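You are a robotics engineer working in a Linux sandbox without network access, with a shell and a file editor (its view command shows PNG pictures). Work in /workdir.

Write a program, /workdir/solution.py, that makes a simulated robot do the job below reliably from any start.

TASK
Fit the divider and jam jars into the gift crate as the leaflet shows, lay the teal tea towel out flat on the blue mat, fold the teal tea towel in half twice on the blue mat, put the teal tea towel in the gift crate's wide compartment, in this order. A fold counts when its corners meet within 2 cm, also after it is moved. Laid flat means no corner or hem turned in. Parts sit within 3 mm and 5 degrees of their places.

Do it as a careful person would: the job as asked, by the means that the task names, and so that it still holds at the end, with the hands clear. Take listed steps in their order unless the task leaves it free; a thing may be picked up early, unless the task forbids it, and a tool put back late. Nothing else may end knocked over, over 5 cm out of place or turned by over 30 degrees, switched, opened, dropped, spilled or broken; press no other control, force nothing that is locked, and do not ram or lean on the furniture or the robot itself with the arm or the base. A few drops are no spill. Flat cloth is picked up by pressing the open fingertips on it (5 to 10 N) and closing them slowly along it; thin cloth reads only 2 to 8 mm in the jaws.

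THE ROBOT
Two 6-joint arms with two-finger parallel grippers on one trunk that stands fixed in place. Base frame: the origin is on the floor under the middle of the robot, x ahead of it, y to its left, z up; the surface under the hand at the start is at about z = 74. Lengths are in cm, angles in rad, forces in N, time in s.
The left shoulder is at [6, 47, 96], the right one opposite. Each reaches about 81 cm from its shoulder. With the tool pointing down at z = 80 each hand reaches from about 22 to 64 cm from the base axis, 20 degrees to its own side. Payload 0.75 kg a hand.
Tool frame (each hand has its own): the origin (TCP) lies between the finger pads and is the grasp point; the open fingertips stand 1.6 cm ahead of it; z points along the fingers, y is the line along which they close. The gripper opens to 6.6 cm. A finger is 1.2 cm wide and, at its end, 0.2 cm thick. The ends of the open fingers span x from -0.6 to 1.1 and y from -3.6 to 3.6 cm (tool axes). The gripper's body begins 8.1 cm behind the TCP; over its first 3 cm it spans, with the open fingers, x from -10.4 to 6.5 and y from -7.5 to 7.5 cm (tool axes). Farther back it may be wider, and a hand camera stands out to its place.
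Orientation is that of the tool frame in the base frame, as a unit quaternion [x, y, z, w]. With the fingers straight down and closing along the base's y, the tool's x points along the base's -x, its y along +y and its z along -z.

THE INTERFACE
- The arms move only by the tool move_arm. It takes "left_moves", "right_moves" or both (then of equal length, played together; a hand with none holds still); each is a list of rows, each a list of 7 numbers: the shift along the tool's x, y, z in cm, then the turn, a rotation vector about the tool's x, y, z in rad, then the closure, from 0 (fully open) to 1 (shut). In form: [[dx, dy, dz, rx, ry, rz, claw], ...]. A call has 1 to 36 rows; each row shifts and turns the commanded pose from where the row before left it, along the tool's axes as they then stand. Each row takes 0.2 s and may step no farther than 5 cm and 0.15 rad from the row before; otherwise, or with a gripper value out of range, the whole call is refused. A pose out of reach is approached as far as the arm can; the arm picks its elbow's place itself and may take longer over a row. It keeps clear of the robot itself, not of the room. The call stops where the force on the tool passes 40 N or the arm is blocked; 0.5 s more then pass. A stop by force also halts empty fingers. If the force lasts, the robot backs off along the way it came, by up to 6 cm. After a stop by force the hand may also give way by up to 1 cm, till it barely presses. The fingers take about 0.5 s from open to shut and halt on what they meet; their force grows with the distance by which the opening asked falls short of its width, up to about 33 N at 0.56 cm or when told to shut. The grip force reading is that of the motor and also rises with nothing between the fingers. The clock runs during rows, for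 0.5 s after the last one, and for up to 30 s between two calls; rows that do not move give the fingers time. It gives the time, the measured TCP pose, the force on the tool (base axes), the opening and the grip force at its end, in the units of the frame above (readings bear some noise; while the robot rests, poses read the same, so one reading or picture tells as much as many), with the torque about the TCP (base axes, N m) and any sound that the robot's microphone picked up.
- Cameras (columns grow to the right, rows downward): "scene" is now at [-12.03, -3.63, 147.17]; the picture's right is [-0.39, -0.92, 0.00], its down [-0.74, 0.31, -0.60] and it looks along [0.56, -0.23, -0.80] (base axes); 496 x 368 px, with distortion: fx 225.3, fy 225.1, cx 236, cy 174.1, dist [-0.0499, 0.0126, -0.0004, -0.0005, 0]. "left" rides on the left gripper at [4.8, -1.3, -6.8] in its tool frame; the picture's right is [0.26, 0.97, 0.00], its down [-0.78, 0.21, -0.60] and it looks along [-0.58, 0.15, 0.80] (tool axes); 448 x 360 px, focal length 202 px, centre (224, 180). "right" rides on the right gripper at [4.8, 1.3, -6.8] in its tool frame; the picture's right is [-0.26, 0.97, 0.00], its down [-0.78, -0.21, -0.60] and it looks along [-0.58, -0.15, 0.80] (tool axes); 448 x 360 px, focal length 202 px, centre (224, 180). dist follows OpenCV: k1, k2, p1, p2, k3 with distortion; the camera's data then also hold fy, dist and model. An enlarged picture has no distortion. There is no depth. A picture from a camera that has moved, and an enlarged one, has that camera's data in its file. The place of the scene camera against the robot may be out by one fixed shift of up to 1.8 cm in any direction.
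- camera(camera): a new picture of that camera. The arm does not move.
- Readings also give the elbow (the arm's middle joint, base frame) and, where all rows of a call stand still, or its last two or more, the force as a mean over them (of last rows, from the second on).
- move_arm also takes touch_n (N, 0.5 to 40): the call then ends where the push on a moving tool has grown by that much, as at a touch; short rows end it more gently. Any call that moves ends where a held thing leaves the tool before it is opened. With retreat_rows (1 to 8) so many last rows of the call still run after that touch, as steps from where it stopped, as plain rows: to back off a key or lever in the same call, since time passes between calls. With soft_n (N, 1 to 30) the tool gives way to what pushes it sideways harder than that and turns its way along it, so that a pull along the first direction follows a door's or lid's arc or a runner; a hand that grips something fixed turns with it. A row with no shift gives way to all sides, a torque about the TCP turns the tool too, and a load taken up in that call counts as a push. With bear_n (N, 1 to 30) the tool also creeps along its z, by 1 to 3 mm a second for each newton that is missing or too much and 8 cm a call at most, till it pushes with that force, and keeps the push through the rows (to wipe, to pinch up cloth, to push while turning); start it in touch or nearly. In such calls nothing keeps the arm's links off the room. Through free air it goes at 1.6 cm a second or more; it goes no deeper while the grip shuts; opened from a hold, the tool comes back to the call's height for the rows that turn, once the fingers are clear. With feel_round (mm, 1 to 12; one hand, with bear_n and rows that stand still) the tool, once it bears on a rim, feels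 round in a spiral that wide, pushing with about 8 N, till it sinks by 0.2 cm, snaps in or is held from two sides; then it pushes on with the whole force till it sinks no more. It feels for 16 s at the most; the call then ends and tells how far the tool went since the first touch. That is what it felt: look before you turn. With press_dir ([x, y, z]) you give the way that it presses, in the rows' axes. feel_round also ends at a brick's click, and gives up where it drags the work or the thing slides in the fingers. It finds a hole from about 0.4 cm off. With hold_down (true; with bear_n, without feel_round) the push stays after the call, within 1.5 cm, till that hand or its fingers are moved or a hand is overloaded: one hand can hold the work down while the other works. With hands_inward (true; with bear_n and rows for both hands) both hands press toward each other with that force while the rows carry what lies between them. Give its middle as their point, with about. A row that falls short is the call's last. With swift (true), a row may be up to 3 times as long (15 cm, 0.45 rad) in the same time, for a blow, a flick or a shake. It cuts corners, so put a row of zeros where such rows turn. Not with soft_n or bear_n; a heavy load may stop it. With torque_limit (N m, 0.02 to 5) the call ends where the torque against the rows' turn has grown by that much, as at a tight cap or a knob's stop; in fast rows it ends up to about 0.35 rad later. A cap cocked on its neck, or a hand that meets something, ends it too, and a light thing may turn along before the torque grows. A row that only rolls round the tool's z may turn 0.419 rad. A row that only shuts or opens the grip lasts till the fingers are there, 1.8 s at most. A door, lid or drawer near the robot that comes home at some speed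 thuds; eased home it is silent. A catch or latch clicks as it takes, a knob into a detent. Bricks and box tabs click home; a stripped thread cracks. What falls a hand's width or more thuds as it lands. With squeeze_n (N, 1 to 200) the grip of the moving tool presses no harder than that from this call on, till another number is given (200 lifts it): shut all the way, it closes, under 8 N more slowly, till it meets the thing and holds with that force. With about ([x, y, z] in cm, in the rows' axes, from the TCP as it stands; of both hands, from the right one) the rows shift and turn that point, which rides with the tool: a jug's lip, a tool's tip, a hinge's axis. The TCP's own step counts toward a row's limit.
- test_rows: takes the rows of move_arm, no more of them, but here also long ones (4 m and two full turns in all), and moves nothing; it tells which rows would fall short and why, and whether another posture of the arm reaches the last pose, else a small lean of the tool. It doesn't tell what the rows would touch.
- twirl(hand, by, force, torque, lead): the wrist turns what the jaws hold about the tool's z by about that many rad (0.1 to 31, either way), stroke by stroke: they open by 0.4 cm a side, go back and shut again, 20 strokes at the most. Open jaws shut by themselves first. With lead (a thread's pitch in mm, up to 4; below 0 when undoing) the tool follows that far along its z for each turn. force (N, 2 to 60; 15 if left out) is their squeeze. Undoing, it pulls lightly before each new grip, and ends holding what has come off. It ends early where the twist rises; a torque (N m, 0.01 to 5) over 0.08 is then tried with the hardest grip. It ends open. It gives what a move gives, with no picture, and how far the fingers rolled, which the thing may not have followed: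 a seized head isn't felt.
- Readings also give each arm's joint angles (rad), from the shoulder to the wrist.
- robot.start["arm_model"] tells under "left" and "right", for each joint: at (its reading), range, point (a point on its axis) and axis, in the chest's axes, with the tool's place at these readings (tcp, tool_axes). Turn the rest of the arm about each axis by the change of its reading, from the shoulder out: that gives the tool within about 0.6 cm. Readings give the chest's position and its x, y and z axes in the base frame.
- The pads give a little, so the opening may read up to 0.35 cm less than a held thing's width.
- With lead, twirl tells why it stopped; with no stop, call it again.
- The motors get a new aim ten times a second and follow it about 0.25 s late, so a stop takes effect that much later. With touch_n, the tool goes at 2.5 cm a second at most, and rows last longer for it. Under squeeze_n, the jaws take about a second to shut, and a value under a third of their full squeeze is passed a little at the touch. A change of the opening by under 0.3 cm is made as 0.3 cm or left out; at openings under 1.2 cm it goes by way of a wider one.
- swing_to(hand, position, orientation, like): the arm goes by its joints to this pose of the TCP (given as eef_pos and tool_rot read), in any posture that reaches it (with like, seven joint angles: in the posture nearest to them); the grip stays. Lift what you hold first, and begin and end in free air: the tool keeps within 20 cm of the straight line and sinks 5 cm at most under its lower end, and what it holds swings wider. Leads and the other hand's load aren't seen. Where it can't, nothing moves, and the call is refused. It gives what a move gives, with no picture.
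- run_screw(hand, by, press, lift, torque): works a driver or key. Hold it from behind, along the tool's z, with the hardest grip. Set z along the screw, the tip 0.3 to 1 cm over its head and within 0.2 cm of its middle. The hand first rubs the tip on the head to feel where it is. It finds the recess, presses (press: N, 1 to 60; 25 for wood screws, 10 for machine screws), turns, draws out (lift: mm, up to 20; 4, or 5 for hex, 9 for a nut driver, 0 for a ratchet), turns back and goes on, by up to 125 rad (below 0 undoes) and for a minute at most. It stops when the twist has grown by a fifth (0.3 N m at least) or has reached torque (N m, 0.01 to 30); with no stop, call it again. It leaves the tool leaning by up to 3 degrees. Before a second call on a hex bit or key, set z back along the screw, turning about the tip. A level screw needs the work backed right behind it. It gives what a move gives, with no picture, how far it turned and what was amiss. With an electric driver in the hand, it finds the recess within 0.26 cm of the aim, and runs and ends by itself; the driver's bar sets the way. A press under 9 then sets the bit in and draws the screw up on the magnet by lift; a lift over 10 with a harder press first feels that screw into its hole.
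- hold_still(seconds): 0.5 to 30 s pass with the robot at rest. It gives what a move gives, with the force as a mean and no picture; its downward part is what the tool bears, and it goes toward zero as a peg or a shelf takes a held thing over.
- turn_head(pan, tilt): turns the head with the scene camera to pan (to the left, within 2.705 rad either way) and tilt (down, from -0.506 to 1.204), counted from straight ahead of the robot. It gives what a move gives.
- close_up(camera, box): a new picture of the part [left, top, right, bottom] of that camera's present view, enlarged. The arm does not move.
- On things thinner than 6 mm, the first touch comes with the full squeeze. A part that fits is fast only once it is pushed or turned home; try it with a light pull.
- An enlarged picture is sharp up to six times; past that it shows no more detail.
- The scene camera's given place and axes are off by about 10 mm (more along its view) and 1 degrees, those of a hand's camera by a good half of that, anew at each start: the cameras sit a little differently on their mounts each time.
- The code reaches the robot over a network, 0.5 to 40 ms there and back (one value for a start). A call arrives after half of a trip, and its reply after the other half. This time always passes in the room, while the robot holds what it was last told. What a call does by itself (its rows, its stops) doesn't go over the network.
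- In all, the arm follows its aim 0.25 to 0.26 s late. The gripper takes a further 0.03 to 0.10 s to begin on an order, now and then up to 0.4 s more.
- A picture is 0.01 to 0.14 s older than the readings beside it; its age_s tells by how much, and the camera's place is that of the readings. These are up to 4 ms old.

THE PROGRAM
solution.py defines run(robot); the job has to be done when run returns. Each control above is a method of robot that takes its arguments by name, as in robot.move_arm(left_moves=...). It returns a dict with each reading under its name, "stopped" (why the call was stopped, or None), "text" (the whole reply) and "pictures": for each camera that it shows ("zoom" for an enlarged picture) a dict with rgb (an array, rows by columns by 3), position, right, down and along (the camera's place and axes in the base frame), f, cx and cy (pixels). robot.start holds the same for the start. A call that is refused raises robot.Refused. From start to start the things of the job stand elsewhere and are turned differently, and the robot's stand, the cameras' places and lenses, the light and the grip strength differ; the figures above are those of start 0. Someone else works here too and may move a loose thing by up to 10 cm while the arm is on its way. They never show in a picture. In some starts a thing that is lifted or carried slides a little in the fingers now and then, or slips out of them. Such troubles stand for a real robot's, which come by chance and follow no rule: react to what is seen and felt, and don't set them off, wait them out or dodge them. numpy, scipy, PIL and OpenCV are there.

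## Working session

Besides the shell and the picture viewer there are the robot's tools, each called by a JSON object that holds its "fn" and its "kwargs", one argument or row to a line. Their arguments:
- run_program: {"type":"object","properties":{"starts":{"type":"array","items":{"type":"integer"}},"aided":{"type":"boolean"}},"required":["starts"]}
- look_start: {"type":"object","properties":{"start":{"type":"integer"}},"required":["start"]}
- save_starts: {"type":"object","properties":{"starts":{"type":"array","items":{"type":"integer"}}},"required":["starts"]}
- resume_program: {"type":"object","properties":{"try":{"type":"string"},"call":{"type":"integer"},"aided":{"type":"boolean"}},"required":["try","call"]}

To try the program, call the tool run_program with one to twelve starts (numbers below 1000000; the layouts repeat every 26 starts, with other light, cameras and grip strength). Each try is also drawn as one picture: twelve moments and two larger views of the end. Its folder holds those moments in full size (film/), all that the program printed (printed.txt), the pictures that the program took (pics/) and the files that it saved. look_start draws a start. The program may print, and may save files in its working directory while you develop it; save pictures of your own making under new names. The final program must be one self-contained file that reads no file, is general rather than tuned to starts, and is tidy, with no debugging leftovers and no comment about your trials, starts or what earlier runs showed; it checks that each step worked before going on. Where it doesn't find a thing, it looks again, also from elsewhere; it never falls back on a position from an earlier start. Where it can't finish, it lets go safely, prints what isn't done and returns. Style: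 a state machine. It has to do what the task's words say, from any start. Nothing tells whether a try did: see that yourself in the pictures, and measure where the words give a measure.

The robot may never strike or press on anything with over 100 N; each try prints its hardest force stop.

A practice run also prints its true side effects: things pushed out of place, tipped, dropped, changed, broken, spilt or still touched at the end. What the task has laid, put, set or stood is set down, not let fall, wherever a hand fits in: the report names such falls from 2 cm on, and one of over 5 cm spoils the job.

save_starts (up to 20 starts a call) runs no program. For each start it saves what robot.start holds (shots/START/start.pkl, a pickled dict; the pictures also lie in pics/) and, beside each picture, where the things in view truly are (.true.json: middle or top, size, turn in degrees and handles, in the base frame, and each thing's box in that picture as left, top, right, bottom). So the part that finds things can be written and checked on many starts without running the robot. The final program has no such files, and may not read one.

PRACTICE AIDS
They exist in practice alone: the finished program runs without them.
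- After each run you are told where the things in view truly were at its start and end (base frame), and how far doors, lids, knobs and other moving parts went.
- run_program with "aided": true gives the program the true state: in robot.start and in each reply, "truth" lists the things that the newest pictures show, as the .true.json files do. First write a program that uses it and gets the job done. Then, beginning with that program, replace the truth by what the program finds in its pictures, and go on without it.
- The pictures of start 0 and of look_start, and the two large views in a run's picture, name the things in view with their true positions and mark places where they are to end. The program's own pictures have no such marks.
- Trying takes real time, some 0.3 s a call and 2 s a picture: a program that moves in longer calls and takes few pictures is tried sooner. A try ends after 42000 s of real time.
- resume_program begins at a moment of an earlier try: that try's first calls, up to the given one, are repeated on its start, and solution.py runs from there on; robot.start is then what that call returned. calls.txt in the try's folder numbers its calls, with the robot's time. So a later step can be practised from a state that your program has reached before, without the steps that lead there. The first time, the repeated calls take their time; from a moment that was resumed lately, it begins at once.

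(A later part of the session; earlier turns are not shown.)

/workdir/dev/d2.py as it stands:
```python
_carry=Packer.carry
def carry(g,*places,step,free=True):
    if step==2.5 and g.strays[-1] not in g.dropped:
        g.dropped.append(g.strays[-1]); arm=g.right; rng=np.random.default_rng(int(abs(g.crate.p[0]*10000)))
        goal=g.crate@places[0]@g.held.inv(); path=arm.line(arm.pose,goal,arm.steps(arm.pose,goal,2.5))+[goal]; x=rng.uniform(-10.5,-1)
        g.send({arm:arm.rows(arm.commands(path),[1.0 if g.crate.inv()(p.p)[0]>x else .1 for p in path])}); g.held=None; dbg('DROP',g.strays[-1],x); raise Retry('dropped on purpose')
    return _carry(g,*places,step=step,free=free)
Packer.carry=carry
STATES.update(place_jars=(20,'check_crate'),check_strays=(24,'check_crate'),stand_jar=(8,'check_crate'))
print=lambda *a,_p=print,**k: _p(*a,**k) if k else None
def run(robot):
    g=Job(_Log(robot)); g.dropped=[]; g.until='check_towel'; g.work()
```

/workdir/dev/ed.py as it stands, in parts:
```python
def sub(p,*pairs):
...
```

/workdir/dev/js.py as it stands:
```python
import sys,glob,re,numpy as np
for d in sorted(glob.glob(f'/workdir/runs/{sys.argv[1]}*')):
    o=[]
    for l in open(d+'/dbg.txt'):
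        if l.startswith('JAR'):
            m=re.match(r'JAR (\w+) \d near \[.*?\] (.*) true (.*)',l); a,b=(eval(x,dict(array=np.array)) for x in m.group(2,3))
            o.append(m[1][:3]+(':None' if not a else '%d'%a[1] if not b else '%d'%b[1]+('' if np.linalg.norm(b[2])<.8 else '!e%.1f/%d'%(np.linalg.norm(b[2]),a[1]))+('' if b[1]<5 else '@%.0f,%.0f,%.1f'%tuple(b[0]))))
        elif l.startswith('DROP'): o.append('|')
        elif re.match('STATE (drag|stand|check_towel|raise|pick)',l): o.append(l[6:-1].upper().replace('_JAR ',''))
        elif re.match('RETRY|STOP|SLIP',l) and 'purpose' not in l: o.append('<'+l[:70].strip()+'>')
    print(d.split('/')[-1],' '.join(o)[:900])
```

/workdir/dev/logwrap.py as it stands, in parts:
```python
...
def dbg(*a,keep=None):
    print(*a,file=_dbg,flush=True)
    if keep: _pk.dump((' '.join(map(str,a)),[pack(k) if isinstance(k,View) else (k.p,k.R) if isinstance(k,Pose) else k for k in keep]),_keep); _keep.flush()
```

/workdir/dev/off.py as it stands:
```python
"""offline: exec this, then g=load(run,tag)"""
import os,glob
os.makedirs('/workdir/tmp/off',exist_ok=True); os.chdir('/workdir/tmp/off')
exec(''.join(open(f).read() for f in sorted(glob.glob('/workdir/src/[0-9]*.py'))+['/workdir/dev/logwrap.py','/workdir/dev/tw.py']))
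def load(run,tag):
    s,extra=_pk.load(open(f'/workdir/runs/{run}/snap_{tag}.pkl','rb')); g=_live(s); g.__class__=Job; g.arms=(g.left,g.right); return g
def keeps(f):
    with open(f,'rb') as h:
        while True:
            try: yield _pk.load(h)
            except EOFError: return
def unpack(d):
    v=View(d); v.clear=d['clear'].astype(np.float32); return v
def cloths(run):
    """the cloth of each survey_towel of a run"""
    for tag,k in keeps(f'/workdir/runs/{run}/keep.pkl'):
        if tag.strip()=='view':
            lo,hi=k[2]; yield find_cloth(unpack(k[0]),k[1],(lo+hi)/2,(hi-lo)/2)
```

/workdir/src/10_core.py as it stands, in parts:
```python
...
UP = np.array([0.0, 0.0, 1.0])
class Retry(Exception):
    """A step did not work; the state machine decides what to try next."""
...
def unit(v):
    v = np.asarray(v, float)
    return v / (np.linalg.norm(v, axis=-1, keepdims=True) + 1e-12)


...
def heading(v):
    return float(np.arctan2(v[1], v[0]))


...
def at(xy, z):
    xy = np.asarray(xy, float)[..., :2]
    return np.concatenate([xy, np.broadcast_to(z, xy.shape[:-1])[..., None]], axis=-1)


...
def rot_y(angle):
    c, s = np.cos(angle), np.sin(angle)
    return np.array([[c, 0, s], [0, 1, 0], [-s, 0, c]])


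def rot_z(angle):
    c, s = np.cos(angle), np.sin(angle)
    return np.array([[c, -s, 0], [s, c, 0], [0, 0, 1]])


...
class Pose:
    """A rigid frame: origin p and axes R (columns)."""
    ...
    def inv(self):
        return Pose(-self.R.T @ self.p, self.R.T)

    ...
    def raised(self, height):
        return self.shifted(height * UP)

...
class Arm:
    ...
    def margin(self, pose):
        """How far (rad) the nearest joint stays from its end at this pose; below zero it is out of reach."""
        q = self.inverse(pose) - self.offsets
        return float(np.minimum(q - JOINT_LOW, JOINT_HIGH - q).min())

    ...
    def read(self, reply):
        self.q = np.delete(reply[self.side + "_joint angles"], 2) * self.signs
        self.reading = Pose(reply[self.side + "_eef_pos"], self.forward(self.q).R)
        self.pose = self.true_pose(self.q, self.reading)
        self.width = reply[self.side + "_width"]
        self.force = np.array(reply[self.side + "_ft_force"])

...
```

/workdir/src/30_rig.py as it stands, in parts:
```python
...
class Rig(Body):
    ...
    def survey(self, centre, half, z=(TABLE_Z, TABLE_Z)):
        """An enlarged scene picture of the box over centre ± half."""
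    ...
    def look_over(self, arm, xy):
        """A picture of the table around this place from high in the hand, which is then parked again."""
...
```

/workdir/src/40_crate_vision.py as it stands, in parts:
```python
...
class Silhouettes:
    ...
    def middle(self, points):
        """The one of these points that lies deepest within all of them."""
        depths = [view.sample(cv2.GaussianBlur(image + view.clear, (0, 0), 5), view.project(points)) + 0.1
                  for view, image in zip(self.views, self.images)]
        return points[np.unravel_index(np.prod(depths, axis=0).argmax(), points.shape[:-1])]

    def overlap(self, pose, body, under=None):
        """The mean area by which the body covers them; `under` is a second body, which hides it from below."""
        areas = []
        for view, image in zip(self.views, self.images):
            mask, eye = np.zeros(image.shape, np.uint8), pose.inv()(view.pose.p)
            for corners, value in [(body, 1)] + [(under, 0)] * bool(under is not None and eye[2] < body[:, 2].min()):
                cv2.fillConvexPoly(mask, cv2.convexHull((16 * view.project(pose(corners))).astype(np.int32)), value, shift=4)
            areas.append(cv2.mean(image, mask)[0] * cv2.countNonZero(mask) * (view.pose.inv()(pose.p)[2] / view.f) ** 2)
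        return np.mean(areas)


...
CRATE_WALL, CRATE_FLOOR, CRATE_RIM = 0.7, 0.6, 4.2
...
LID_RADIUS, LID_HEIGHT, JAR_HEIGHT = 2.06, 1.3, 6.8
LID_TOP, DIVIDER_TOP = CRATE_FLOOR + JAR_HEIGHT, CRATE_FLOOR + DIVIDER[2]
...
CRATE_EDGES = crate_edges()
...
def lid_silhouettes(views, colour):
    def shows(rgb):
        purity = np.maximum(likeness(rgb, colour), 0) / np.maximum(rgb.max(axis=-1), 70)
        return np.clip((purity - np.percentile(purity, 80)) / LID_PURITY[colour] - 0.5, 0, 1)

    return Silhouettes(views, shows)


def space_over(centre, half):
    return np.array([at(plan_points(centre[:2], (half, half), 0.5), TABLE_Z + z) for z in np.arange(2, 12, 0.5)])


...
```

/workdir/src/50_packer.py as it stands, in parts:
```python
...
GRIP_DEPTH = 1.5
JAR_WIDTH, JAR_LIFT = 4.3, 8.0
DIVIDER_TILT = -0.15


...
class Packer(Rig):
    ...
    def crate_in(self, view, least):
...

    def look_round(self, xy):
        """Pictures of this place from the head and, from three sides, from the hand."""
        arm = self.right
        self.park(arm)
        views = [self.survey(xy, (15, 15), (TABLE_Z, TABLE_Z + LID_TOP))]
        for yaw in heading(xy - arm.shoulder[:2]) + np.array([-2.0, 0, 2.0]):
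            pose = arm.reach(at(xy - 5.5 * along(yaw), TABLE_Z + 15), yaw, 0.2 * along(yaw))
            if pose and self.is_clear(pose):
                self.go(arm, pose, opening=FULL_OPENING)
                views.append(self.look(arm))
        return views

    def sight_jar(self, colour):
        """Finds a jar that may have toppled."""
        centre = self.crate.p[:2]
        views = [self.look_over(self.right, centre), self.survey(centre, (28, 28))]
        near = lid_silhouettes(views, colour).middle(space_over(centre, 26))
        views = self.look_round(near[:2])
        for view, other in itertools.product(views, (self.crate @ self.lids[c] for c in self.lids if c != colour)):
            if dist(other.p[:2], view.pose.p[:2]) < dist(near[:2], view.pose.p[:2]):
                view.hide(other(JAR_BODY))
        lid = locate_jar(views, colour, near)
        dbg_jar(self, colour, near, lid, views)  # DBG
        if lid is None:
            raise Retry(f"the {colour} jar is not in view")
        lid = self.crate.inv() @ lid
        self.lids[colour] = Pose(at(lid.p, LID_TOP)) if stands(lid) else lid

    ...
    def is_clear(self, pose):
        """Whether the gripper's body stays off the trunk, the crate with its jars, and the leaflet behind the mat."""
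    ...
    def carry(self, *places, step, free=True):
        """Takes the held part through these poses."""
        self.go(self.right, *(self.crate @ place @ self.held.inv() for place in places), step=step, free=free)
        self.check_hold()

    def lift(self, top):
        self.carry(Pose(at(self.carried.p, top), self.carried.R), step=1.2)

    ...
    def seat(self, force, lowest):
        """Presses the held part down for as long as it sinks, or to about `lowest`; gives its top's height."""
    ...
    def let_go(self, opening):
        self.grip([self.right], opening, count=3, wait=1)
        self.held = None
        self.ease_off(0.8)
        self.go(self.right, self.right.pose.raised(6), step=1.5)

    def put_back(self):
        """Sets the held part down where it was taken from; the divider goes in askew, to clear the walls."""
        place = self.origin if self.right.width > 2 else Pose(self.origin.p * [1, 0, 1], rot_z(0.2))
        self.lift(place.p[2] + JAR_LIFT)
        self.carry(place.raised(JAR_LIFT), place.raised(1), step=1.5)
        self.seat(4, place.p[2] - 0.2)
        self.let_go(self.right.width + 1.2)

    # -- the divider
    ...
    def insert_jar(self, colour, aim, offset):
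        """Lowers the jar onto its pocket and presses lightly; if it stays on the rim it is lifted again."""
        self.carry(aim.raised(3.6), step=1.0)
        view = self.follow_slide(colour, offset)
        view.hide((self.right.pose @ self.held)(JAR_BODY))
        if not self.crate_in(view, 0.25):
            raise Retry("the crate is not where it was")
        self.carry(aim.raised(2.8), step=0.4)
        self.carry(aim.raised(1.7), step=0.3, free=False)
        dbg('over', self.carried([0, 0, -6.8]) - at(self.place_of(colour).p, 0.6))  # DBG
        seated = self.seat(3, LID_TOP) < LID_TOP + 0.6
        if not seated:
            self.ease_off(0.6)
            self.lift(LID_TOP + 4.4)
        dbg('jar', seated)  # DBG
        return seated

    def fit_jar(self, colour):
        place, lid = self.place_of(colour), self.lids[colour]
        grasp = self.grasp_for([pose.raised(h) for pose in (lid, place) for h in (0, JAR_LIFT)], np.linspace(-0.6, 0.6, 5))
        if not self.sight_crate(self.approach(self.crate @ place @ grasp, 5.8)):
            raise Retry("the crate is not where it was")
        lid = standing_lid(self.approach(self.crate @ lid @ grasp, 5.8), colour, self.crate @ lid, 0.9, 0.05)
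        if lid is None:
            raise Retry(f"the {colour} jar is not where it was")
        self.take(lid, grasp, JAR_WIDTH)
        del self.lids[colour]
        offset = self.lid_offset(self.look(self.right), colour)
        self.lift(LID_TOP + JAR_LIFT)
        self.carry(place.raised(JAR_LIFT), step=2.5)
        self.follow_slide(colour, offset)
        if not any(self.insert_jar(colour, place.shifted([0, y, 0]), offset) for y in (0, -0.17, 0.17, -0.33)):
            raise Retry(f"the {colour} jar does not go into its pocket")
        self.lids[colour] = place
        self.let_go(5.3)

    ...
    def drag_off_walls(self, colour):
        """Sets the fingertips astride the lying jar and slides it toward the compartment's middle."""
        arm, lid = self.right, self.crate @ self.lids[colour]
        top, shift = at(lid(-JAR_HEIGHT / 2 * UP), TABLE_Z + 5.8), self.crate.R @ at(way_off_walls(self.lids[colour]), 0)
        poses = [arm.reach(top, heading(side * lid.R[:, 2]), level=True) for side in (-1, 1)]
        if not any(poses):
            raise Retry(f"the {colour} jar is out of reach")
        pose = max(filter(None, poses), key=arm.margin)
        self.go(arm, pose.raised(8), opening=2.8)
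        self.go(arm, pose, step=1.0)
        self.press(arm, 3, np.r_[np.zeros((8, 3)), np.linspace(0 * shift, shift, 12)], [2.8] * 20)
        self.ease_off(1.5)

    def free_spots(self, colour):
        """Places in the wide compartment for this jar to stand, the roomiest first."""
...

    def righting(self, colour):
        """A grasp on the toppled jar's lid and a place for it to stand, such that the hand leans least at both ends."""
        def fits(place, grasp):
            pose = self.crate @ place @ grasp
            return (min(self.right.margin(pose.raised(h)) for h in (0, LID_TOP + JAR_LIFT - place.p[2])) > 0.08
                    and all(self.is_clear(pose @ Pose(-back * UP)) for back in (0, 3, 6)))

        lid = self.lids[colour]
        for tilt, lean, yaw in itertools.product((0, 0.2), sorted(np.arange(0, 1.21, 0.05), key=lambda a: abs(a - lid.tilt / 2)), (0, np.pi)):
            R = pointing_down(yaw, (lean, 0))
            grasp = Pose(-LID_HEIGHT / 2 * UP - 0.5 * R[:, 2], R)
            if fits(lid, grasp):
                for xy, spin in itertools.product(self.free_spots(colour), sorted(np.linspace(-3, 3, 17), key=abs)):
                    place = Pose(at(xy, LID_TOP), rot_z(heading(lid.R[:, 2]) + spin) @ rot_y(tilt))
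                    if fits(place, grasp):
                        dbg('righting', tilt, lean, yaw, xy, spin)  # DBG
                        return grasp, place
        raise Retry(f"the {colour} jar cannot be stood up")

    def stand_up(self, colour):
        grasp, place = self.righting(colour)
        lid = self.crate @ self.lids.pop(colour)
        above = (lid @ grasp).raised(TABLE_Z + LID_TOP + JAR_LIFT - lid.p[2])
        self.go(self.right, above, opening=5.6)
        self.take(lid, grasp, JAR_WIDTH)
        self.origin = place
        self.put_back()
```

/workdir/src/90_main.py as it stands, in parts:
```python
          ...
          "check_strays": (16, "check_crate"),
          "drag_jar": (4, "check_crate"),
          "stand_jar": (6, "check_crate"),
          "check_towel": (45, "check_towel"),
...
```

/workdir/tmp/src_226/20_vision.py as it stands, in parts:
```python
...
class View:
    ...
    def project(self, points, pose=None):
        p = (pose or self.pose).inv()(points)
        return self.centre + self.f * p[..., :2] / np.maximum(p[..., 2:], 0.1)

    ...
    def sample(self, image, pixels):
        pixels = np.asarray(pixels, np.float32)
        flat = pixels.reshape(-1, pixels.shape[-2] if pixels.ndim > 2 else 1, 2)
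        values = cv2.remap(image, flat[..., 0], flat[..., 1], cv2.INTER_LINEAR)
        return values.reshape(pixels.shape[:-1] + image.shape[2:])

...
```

{"fn": "run_program", "kwargs": {
  "starts": [15,32,38,41,5,7],
  "aided": true
}}

```text
start 15: the program ran to its end; ended at 1498 s after 917 calls; force stops 0; side effects: none; picture: runs/228_start15/film.png
truly, at the start (base frame, cm): crate divider middle [51.0, -53.6, 77.0], turned 111.0 degrees; strawberry jam jar middle [42.5, -44.3, 78.0], turned 111.0 degrees; quince jam jar middle [40.9, -51.9, 78.0], turned 111.0 degrees; gooseberry jam jar middle [50.9, -41.0, 78.0], turned 111.0 degrees; rhubarb jam jar middle [57.3, -45.5, 78.0], turned 111.0 degrees; blackberry jam jar middle [49.1, -48.7, 78.0], turned 111.0 degrees; teal tea towel middle [47.2, 18.5, 75.5], its own corners [[54.6, 1.9, 74.1], [67.5, 13.2, 74.1], [27.9, 21.2, 74.1], [34.3, 10.1, 74.1]], 37% lying open; blue mat top [45.0, -7.0, 74.0], turned -90.0 degrees; gift crate's wide compartment top [48.8, -48.0, 74.6], turned 111.0 degrees; gift crate middle [50.1, -51.3, 76.1], turned 111.0 degrees
truly, at the end (base frame, cm): crate divider middle [53.4, -58.6, 77.0], turned 111.0 degrees; strawberry jam jar middle [64.5, -58.2, 78.0], turned -72.0 degrees; quince jam jar middle [59.6, -59.9, 78.0], turned -139.0 degrees; gooseberry jam jar middle [54.7, -62.0, 78.0], turned 122.0 degrees; rhubarb jam jar middle [49.7, -63.9, 78.0], turned 110.0 degrees; blackberry jam jar middle [44.8, -65.8, 78.0], turned -41.0 degrees; teal tea towel middle [47.2, 18.5, 75.5], its own corners [[54.6, 1.9, 74.1], [67.5, 13.2, 74.1], [27.9, 21.2, 74.1], [34.3, 10.1, 74.1]], 37% lying open; blue mat top [45.0, -7.0, 74.0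], turned -90.0 degrees; gift crate's wide compartment top [49.3, -48.2, 74.6], turned 111.0 degrees; gift crate middle [50.6, -51.6, 76.1], turned 111.0 degrees

start 32: the program ran to its end; ended at 1368 s after 828 calls; force stops 0; side effects: none; picture: runs/228_start32/film.png
truly, at the start (base frame, cm): crate divider middle [43.1, -50.1, 77.0], turned 58.0 degrees; strawberry jam jar middle [45.6, -37.7, 78.0], turned 58.0 degrees; quince jam jar middle [38.5, -40.9, 78.0], turned 58.0 degrees; gooseberry jam jar middle [53.2, -42.6, 78.0], turned 58.0 degrees; rhubarb jam jar middle [53.3, -50.4, 78.0], turned 58.0 degrees; blackberry jam jar middle [45.9, -45.6, 78.0], turned 58.0 degrees; teal tea towel middle [46.9, 21.2, 75.5], its own corners [[56.6, 5.7, 74.1], [67.7, 18.8, 74.1], [27.4, 21.1, 74.1], [35.4, 11.0, 74.1]], 37% lying open; blue mat top [45.0, -7.0, 74.0], turned -90.0 degrees; gift crate's wide compartment top [46.3, -45.0, 74.6], turned 58.0 degrees; gift crate middle [44.4, -48.0, 76.1], turned 58.0 degrees
truly, at the end (base frame, cm): crate divider middle [40.7, -54.7, 77.0], turned 57.0 degrees; strawberry jam jar middle [47.7, -63.5, 78.0], turned -33.0 degrees; quince jam jar middle [43.1, -60.5, 78.0], turned -21.0 degrees; gooseberry jam jar middle [38.9, -57.6, 78.0], turned -6.0 degrees; rhubarb jam jar middle [34.3, -54.8, 78.0], turned 71.0 degrees; blackberry jam jar middle [29.9, -51.8, 78.0], turned -179.0 degrees; teal tea towel middle [46.9, 21.2, 75.5], its own corners [[56.6, 5.7, 74.1], [67.7, 18.8, 74.1], [27.4, 21.1, 74.1], [35.4, 11.0, 74.1]], 37% lying open; blue mat top [45.0, -7.0, 74.0], turned -90.0 degrees; gift crate's wide compartment top [46.7, -45.3, 74.6], turned 57.0 degrees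; gift crate middle [44.8, -48.3, 76.1], turned 57.0 degrees

start 38: the program ran to its end; ended at 808 s after 533 calls; force stops 0; side effects: none; picture: runs/228_start38/film.png
truly, at the start (base frame, cm): crate divider middle [45.8, -45.3, 77.0], turned -103.0 degrees; strawberry jam jar middle [47.7, -57.8, 78.0], turned -103.0 degrees; quince jam jar middle [53.3, -52.4, 78.0], turned -103.0 degrees; gooseberry jam jar middle [38.9, -55.8, 78.0], turned -103.0 degrees; rhubarb jam jar middle [36.1, -48.5, 78.0], turned -103.0 degrees; blackberry jam jar middle [44.7, -50.4, 78.0], turned -103.0 degrees; teal tea towel middle [48.3, 22.9, 75.5], its own corners [[52.8, 5.2, 74.1], [67.4, 14.2, 74.1], [29.7, 28.8, 74.1], [34.4, 16.7, 74.1]], 37% lying open; blue mat top [45.0, -7.0, 74.0], turned -90.0 degrees; gift crate's wide compartment top [44.5, -51.2, 74.6], turned -103.0 degrees; gift crate middle [45.3, -47.7, 76.1], turned -103.0 degrees
truly, at the end (base frame, cm): crate divider middle [46.8, -40.1, 77.0], turned -102.0 degrees; strawberry jam jar middle [47.7, -57.5, 78.0], turned -102.0 degrees; quince jam jar middle [53.3, -52.1, 78.0], turned -102.0 degrees; gooseberry jam jar middle [38.9, -55.6, 78.0], turned -102.0 degrees; rhubarb jam jar middle [48.7, -36.2, 79.6], turned -167.0 degrees; blackberry jam jar middle [44.7, -50.2, 78.0], turned -102.0 degrees; teal tea towel middle [48.3, 22.9, 75.5], its own corners [[52.8, 5.2, 74.1], [67.4, 14.2, 74.1], [29.7, 28.8, 74.1], [34.4, 16.7, 74.1]], 37% lying open; blue mat top [45.0, -7.0, 74.0], turned -90.0 degrees; gift crate's wide compartment top [44.5, -51.0, 74.6], turned -102.0 degrees; gift crate middle [45.3, -47.5, 76.1], turned -102.0 degrees

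start 41: the program ran to its end; ended at 913 s after 584 calls; force stops 0; side effects: none; picture: runs/228_start41/film.png
truly, at the start (base frame, cm): crate divider middle [51.0, -53.6, 77.0], turned 111.0 degrees; strawberry jam jar middle [42.5, -44.3, 78.0], turned 111.0 degrees; quince jam jar middle [40.9, -51.9, 78.0], turned 111.0 degrees; gooseberry jam jar middle [50.9, -41.0, 78.0], turned 111.0 degrees; rhubarb jam jar middle [57.3, -45.5, 78.0], turned 111.0 degrees; blackberry jam jar middle [49.1, -48.7, 78.0], turned 111.0 degrees; teal tea towel middle [47.2, 18.5, 75.5], its own corners [[54.6, 1.9, 74.1], [67.5, 13.2, 74.1], [27.9, 21.2, 74.1], [34.3, 10.1, 74.1]], 37% lying open; blue mat top [45.0, -7.0, 74.0], turned -90.0 degrees; gift crate's wide compartment top [48.8, -48.0, 74.6], turned 111.0 degrees; gift crate middle [50.1, -51.3, 76.1], turned 111.0 degrees
truly, at the end (base frame, cm): crate divider middle [53.1, -58.7, 77.0], turned 111.0 degrees; strawberry jam jar middle [55.7, -47.5, 76.8], turned 99.0 degrees; quince jam jar middle [59.3, -60.2, 78.0], turned 161.0 degrees; gooseberry jam jar middle [54.3, -62.0, 78.0], turned 112.0 degrees; rhubarb jam jar middle [49.3, -64.0, 78.0], turned 111.0 degrees; blackberry jam jar middle [49.0, -51.5, 76.8], turned 139.0 degrees; teal tea towel middle [47.2, 18.5, 75.5], its own corners [[54.6, 1.9, 74.1], [67.5, 13.2, 74.1], [27.9, 21.2, 74.1], [34.3, 10.1, 74.1]], 37% lying open; blue mat top [45.0, -7.0, 74.0], turned -90.0 degrees; gift crate's wide compartment top [48.9, -48.3, 74.6], turned 111.0 degrees; gift crate middle [50.2, -51.6, 76.1], turned 111.0 degrees

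start 5: the program ran to its end; ended at 605 s after 414 calls; force stops 0; side effects: none; picture: runs/228_start5/film.png
truly, at the start (base frame, cm): crate divider middle [48.3, -49.6, 77.0], turned -99.0 degrees; strawberry jam jar middle [50.9, -62.0, 78.0], turned -99.0 degrees; quince jam jar middle [56.1, -56.3, 78.0], turned -99.0 degrees; gooseberry jam jar middle [42.0, -60.6, 78.0], turned -99.0 degrees; rhubarb jam jar middle [38.8, -53.5, 78.0], turned -99.0 degrees; blackberry jam jar middle [47.5, -54.9, 78.0], turned -99.0 degrees; teal tea towel middle [44.6, 22.6, 75.5], its own corners [[52.3, 6.1, 74.1], [65.0, 17.6, 74.1], [25.3, 25.0, 74.1], [32.0, 13.9, 74.1]], 37% lying open; blue mat top [45.0, -7.0, 74.0], turned -90.0 degrees; gift crate's wide compartment top [47.3, -55.6, 74.6], turned -99.0 degrees; gift crate middle [47.9, -52.1, 76.1], turned -99.0 degrees
truly, at the end (base frame, cm): crate divider middle [49.1, -44.0, 77.0], turned -99.0 degrees; strawberry jam jar middle [39.3, -39.0, 78.0], turned 100.0 degrees; quince jam jar middle [44.5, -39.7, 78.0], turned -99.0 degrees; gooseberry jam jar middle [49.7, -40.6, 78.0], turned -99.0 degrees; rhubarb jam jar middle [54.8, -41.2, 78.0], turned -98.0 degrees; blackberry jam jar middle [60.2, -42.2, 78.0], turned -99.0 degrees; teal tea towel middle [44.6, 22.6, 75.5], its own corners [[52.3, 6.1, 74.1], [65.0, 17.6, 74.1], [25.3, 25.0, 74.1], [32.0, 13.9, 74.1]], 37% lying open; blue mat top [45.0, -7.0, 74.0], turned -90.0 degrees; gift crate's wide compartment top [47.5, -55.0, 74.6], turned -99.0 degrees; gift crate middle [48.0, -51.5, 76.1], turned -99.0 degrees

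start 7: the program ran to its end; ended at 985 s after 607 calls; force stops 0; side effects: none; picture: runs/228_start7/film.png
truly, at the start (base frame, cm): crate divider middle [53.8, -39.8, 77.0], turned -86.0 degrees; strawberry jam jar middle [59.1, -51.3, 78.0], turned -86.0 degrees; quince jam jar middle [63.0, -44.5, 78.0], turned -86.0 degrees; gooseberry jam jar middle [50.2, -51.9, 78.0], turned -86.0 degrees; rhubarb jam jar middle [45.4, -45.7, 78.0], turned -86.0 degrees; blackberry jam jar middle [54.2, -45.1, 78.0], turned -86.0 degrees; teal tea towel middle [40.3, 27.7, 75.4], its own corners [[51.6, 13.1, 74.1], [61.3, 27.3, 74.1], [20.9, 25.6, 74.1], [29.0, 16.1, 74.1]], 37% lying open; blue mat top [45.0, 3.0, 74.0], turned -90.0 degrees; gift crate's wide compartment top [54.2, -45.9, 74.6], turned -86.0 degrees; gift crate middle [54.0, -42.3, 76.1], turned -86.0 degrees
truly, at the end (base frame, cm): crate divider middle [53.1, -34.6, 77.0], turned -85.0 degrees; strawberry jam jar middle [50.2, -40.7, 78.0], turned -85.0 degrees; quince jam jar middle [51.5, -30.7, 79.6], turned -44.0 degrees; gooseberry jam jar middle [50.1, -51.8, 78.0], turned -85.0 degrees; rhubarb jam jar middle [58.3, -30.7, 78.0], turned -85.0 degrees; blackberry jam jar middle [56.4, -38.9, 76.8], turned 12.0 degrees; teal tea towel middle [40.3, 27.7, 75.4], its own corners [[51.6, 13.1, 74.1], [61.3, 27.3, 74.1], [20.9, 25.6, 74.1], [29.0, 16.1, 74.1]], 37% lying open; blue mat top [45.0, 3.0, 74.0], turned -90.0 degrees; gift crate's wide compartment top [54.1, -45.7, 74.6], turned -85.0 degrees; gift crate middle [53.8, -42.1, 76.1], turned -85.0 degrees
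```

```bash
cd /workdir && python3 dev/js.py 228
```

```text
228_start15 | pin45@-12,4,4.5 STAND110 pin0 | yel91@-3,-0,2.8 | yel91@-3,-0,2.8 pur91@-1,5,2.8 | red92!e5.5/90@2,-8,2.8 yel91@-3,-0,2.8 pur91@-1,5,2.8 | red91@3,-11,2.8 yel91@-3,2,2.8 gre56@-0,-6,4.3 pur91@-1,7,2.8 STAND341 red91@3,-11,2.8 yel91@-3,2,2.8 gre0 pur91@-1,7,2.8 red91@3,-11,2.9 yel91@-3,2,2.9 pur91@-1,7,2.8 DRAG462 red91@3,-11,2.8 yel91@-3,2,2.8 pur91@-1,7,2.8 DRAG505 red91@3,-10,2.8 yel91@-3,2,2.8 pur91@-1,7,2.8 STAND548 red0 yel91@-3,2,2.8 pur91@-1,7,2.8 yel91@-3,2,2.8 pur91@-1,7,2.8 STAND644 yel0 pur91@-1,8,2.8 <RETRY place_jars the crate is not where it was> yel0 pur91@-1,8,2.8 <RETRY place_jars the crate is not where it was> yel0 pur91@-1,8,2.8 <RETRY place_jars the crate is not where it was> yel0 pur91@-1,8,2.8 pur91@-1,8,2.8 STAND866 pur0 CHECK_TOWEL 917
228_start32 | pin58@-12,-0,5.5 STAND107 pin0 | yel92@-3,-3,2.9 | yel92@-3,-3,2.9 pur91@-2,6,2.9 | yel92@-3,-3,2.9 gre91@2,3,2.9 pur91!e0.8/90@-3,11,2.9 | red91@-1,-11,2.9 yel92@-3,-3,2.9 gre91@2,3,2.9 pur91!e0.8/90@-3,11,2.9 DRAG338 red92@-1,-10,2.9 yel92@-3,-3,2.9 gre91@2,3,2.9 pur91!e0.8/90@-3,11,2.9 DRAG394 red91@-1,-9,2.9 yel92@-3,-3,2.9 gre91@2,3,2.9 pur91!e0.9/90@-3,11,2.9 STAND450 red0 yel92@-3,-3,2.9 gre91@2,3,2.9 pur91!e0.8/90@-3,11,2.9 yel92@-3,-3,2.9 gre91@2,3,2.9 pur91!e0.8/90@-3,11,2.9 STAND572 yel0 gre91@3,5,2.9 pur91!e0.8/90@-3,11,2.9 gre91@3,5,2.9 pur91!e0.8/90@-3,11,2.9 STAND671 gre0 pur91!e0.8/90@-3,11,2.9 pur91!e0.8/90@-3,10,2.9 DRAG747 pur91!e0.8/90@-3,9,2.9 STAND770 pur0 CHECK_TOWEL 828
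228_start38 | pin:None <RETRY check_strays the pink jar is not in view> pin:None <RETRY check_strays the pink jar is not in view> pin:None <RETRY check_strays the pink jar is not in view> pin:None <RETRY check_strays the pink jar is not in view> pin:None <RETRY check_strays the pink jar is not in view> pin:None <RETRY check_strays the pink jar is not in view> pin:None <RETRY check_strays the pink jar is not in view> pin:None <RETRY check_strays the pink jar is not in view> pin:None <RETRY check_strays the pink jar is not in view> pin:None <RETRY check_strays the pink jar is not in view> pin:None <RETRY check_strays the pink jar is not in view> pin:None <RETRY check_strays the pink jar is not in view> pin:None <RETRY check_strays the pink jar is not in view> pin:None <RETRY check_strays the pink jar is not in view> pin:None <RETRY check_strays the pink jar is not in view> pin:None <RETRY check_strays
228_start41 | pin0 | yel60@-12,-0,5.5 STAND152 yel0 | pur92@1,1,2.8 | red92@1,-8,2.8 pur92@1,1,2.8 | red92@1,-8,2.8 gre0 pur92@1,1,2.8 red92@1,-8,2.8 pur92@1,1,2.8 DRAG363 red92@2,-7,2.8 pur92@1,1,2.8 STAND394 <RETRY stand_jar the red jar cannot be stood up> red92@2,-7,2.8 pur92@1,1,2.8 STAND421 <RETRY stand_jar the red jar cannot be stood up> red92@2,-7,2.8 pur92@1,1,2.8 STAND448 <RETRY stand_jar the red jar cannot be stood up> red92@2,-7,2.8 pur92@1,1,2.8 STAND475 <RETRY stand_jar the red jar cannot be stood up> red92@2,-7,2.8 pur92@1,1,2.8 STAND502 <RETRY stand_jar the red jar cannot be stood up> red92@2,-7,2.8 pur92@1,1,2.8 STAND529 <RETRY stand_jar the red jar cannot be stood up> red92@2,-7,2.8 pur92@1,1,2.8 STAND556 <RETRY stand_jar the red jar cannot be stood up> red92@2,-7,2.8 pur92@1,1,2.8
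228_start5 | pin0 | pur0 | yel0 | red92@-0,-11,2.9 | red92@-0,-11,2.9 gre0 red92@-0,-11,2.8 DRAG325 red91@-0,-10,2.8 DRAG344 red91@-0,-9,2.9 STAND363 red0 CHECK_TOWEL 414
228_start7 | pur91@-3,3,2.8 | pin0 pur91@-3,3,2.8 | yel:None <RETRY check_strays the yellow jar is not in view> yel:None <RETRY check_strays the yellow jar is not in view> yel69!e15.2/124@-12,-1,5.6 pur91@-3,3,2.8 STAND236 <RETRY stand_jar the yellow jar cannot be stood up> yel:None <RETRY check_strays the yellow jar is not in view> yel:None <RETRY check_strays the yellow jar is not in view> yel:None <RETRY check_strays the yellow jar is not in view> yel:None <RETRY check_strays the yellow jar is not in view> yel:None <RETRY check_strays the yellow jar is not in view> yel:None <RETRY check_strays the yellow jar is not in view> yel:None <RETRY check_strays the yellow jar is not in view> yel:None <RETRY check_strays the yellow jar is not in view> yel:None <RETRY check_strays the yellow jar is not in view> yel:None <RETRY check_strays the yellow jar is not in view> yel:None <RETRY check_strays the yel
```

```bash
cd /workdir && grep -m3 "JAR pink" runs/228_start38/dbg.txt | cut -c1-150; grep -m3 "JAR yel" runs/228_start7/dbg.txt| cut -c1-150; grep "JAR" runs/228_start41/dbg.txt | tail -2| cut -c1-150; grep -B2 "RETRY place_jars the crate" runs/228_start15/dbg.txt | cut -c1-100; grep -m2 "STATE check_strays" runs/228_start38/dbg.txt;  grep -B3 -m1 "JAR yel" runs/228_start7/dbg.txt | head -1; ls runs/228_start38/pics | sed -n 80,100p | tr '\n' ' '
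```

```text
JAR pink 4 near [ 2.2 -0.6  2. ] None true (array([-11.7,   1.1,   5.6]), 65, None)
JAR pink 4 near [ 2.2 -0.6  2. ] None true (array([-11.7,   1.1,   5.6]), 65, None)
JAR pink 4 near [ 2.2 -0.6  2. ] None true (array([-11.7,   1.1,   5.6]), 65, None)
JAR yellow 4 near [  0.4 -13.1  11.5] None true (array([-11.5,  -1.4,   5.6]), 69, None)
JAR yellow 4 near [  0.4 -13.1  11.5] None true (array([-11.5,  -1.4,   5.6]), 69, None)
JAR yellow 4 near [  0.4 -13.1  11.5] (array([ 3.4, -6.5,  4.2]), 124) true (array([-11.5,  -1.4,   5.6]), 69, array([ -1. , -15.2,   0.5]))
JAR red 4 near [  0.9 -10.    3. ] (array([ 1. , -9.7,  2.8]), 90) true (array([ 1.8, -6.8,  2.8]), 92, array([-0.4, -0.2,  0. ]))
JAR purple 4 near [ 1.5 -1.7  2.5] (array([ 1.7, -1.8,  2.8]), 90) true (array([0.6, 0.9, 2.8]), 92, array([-0.3, -0.4,  0. ]))
held [-0.09 -0.02 -0.09] 0.97
crate 0.23 None
RETRY place_jars the crate is not where it was
--
held [-0.29 -0.12  0.21] 0.87
crate 0.23 None
RETRY place_jars the crate is not where it was
--
held [-0.12 -0.03  0.13] 0.90
crate 0.25 None
RETRY place_jars the crate is not where it was
STATE check_strays 100
STATE check_strays 118
crate 0.96 [-0. -0.  0.]
125_zoom.png 128_zoom.json 128_zoom.png 130_right.json 130_right.png 132_right.json 132_right.png 135_right.json 135_right.png 137_zoom.json 137_zoom.png 138_zoom.json 138_zoom.png 140_right.json 140_right.png 144_right.json 144_right.png 146_zoom.json 146_zoom.png 148_zoom.json 148_zoom.png 
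```

```bash
cd /workdir && ls runs/228_start38/pics | grep -E '^10[0-9].*png' | tr '\n' ' '; python3 - <<'E'
exec(open('/workdir/dev/off.py').read())
F=sorted(glob.glob('/workdir/runs/228_start38/pics/10[1-6]*.png'))[:2]; I=[cv2.resize(cv2.imread(f),(400,300)) for f in F]
for tag,k in keeps('/workdir/runs/228_start15/keep.pkl'):
    if tag.startswith('crate 0.23'):
        v=unpack(k[0]); im=(v.rgb*(.6+.4*v.clear[...,None])).astype(np.uint8)
        for p in v.project(Pose(*k[1])(CRATE_EDGES.points)): cv2.circle(im,(int(p[0]),int(p[1])),1,(255,0,0))
I.append(cv2.resize(im[...,::-1],(400,300))); cv2.imwrite('/workdir/tmp/m.png',np.hstack(I))
E
```

```text
101_right.png 105_right.png 107_right.png 
```

View /workdir/tmp/m.png

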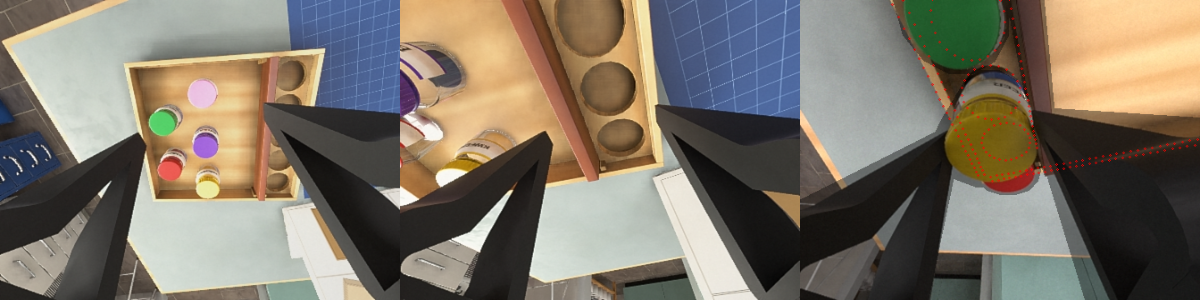

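```bash
cd /workdir && cat > tmp/e.py <<'E'
exec(open('/workdir/dev/ed.py').read())
sub('src/40_crate_vision.py',
(("        depths = [view.sample(cv2.GaussianBlur(image + view.clear","    def overlap"),'''        depth = sum(view.sample(cv2.GaussianBlur(image + view.clear, (0, 0), 7), view.project(points))
                    for view, image in zip(self.views, self.images))
        return points[np.unravel_index(depth.argmax(), depth.shape)]

'''),("deepest within all of them","deepest within them"))
sub('src/50_packer.py',
("""        centre = self.crate.p[:2]
        views = [self.look_over(self.right, centre), self.survey(centre, (28, 28))]
        near = lid_silhouettes(views, colour).middle(space_over(centre, 26))
        views = self.look_round(near[:2])
""","""        near = lid_silhouettes(self.look_round(self.crate.p[:2], 28), colour).middle(space_over(self.crate.p, 26))
        views = self.look_round(near[:2], 15)
"""),
("def look_round(self, xy):","def look_round(self, xy, half):"),("self.survey(xy, (15, 15),","self.survey(xy, (half, half),"),
("""        if not self.crate_in(view, 0.25):
""","""        if not self.crate_in(view, 0.25) and not self.crate_in(self.survey(self.crate.p[:2], (23, 23)), 0.3):
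"""),
("""        place = self.origin if self.right.width > 2 else Pose(self.origin.p * [1, 0, 1], rot_z(0.2))
        self.lift(place.p[2] + JAR_LIFT)
        self.carry(place.raised(JAR_LIFT), place.raised(1), step=1.5)
        self.seat(4, place.p[2] - 0.2)
        self.let_go(self.right.width + 1.2)
""","""        if self.right.width > 2:
            self.set_down(self.origin, CARRY_TOP)
        else:
            self.set_down(Pose(self.origin.p * [1, 0, 1], rot_z(0.2)), self.origin.p[2] + JAR_LIFT)
"""),
("""    def put_back(self):""","""    def set_down(self, place, by_height):
        self.lift(by_height)
        self.carry(Pose(at(place.p, by_height), place.R), place.raised(1), step=1.5)
        self.seat(4, place.p[2] - 0.2)
        self.let_go(self.right.width + 1.2)

    def put_back(self):"""),
("JAR_WIDTH, JAR_LIFT = 4.3, 8.0\n","JAR_WIDTH, JAR_LIFT = 4.3, 8.0\nCARRY_TOP = LID_TOP + JAR_LIFT\n"),
("self.lift(LID_TOP + JAR_LIFT)","self.lift(CARRY_TOP)"),
("np.linspace(0 * shift, shift, 12)","np.linspace(0, shift + 1.2 * unit(shift), 12)"),
(("    def righting(self, colour):","    def stand_up"),'''    def righting(self, colour):
        """A grasp on the toppled jar's lid and a place for it, such that the hand leans least at both ends. If the
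        hand cannot lean far enough to stand it up, the place is a lying one with the lid toward the arm."""
        def fits(place, grasp):
            pose = self.crate @ place @ grasp
            return (min(self.right.margin(pose.raised(h)) for h in (0, CARRY_TOP - place.p[2])) > 0.08
                    and all(self.is_clear(pose @ Pose(-back * UP)) for back in (0, 3, 6)))

        lid, spots = self.lids[colour], self.free_spots(colour)
        any_way = heading(lid.R[:, 2]) + np.array(sorted(np.linspace(-3, 3, 17), key=abs))
        to_arm = heading(self.crate.inv()(self.right.shoulder)) + np.array([0, -0.6, 0.6, -1.2, 1.2])
        for tilt, height, yaws in ((0, 3.4, any_way), (0.2, 3.6, any_way), (np.pi / 2, 2.2, to_arm)):
            leans = sorted(np.arange(0, 2.2 if tilt > 1 else 1.25, 0.05), key=lambda lean: abs(2 * lean - lid.tilt - tilt))
            for R in (pointing_down(side, (lean, 0)) for lean in leans for side in (0, np.pi)):
                grasp = Pose(-LID_HEIGHT / 2 * UP - 0.5 * R[:, 2], R)
                for xy, yaw in itertools.product(spots, yaws) if fits(lid, grasp) else ():
                    place = Pose(at(xy, CRATE_FLOOR + height), rot_z(yaw) @ rot_y(tilt)) @ Pose(JAR_HEIGHT / 2 * UP)
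                    if fits(place, grasp):
                        dbg('righting', tilt, R[:, 2], xy)  # DBG
                        return grasp, place
        raise Retry(f"the {colour} jar cannot be stood up")

'''),
("TABLE_Z + LID_TOP + JAR_LIFT - lid.p[2]","TABLE_Z + CARRY_TOP - lid.p[2]"))
sub('src/90_main.py',('"drag_jar": (4,','"drag_jar": (6,'),('"stand_jar": (6,','"stand_jar": (8,'))
E
python3 tmp/e.py; sed -i "s/stand_jar=(8,'check_crate')/stand_jar=(10,'check_crate')/" dev/d2.py; bash dev/mk.sh d2 dev/tw.py; sed -i 's/    print(d.split/    o=[x for i,x in enumerate(o) if not(x[0]=="<" and x in o[:i][-8:])]\n    print(d.split/; s/\[:900\]/[:700]/' dev/js.py
```

```text
(no output)
```

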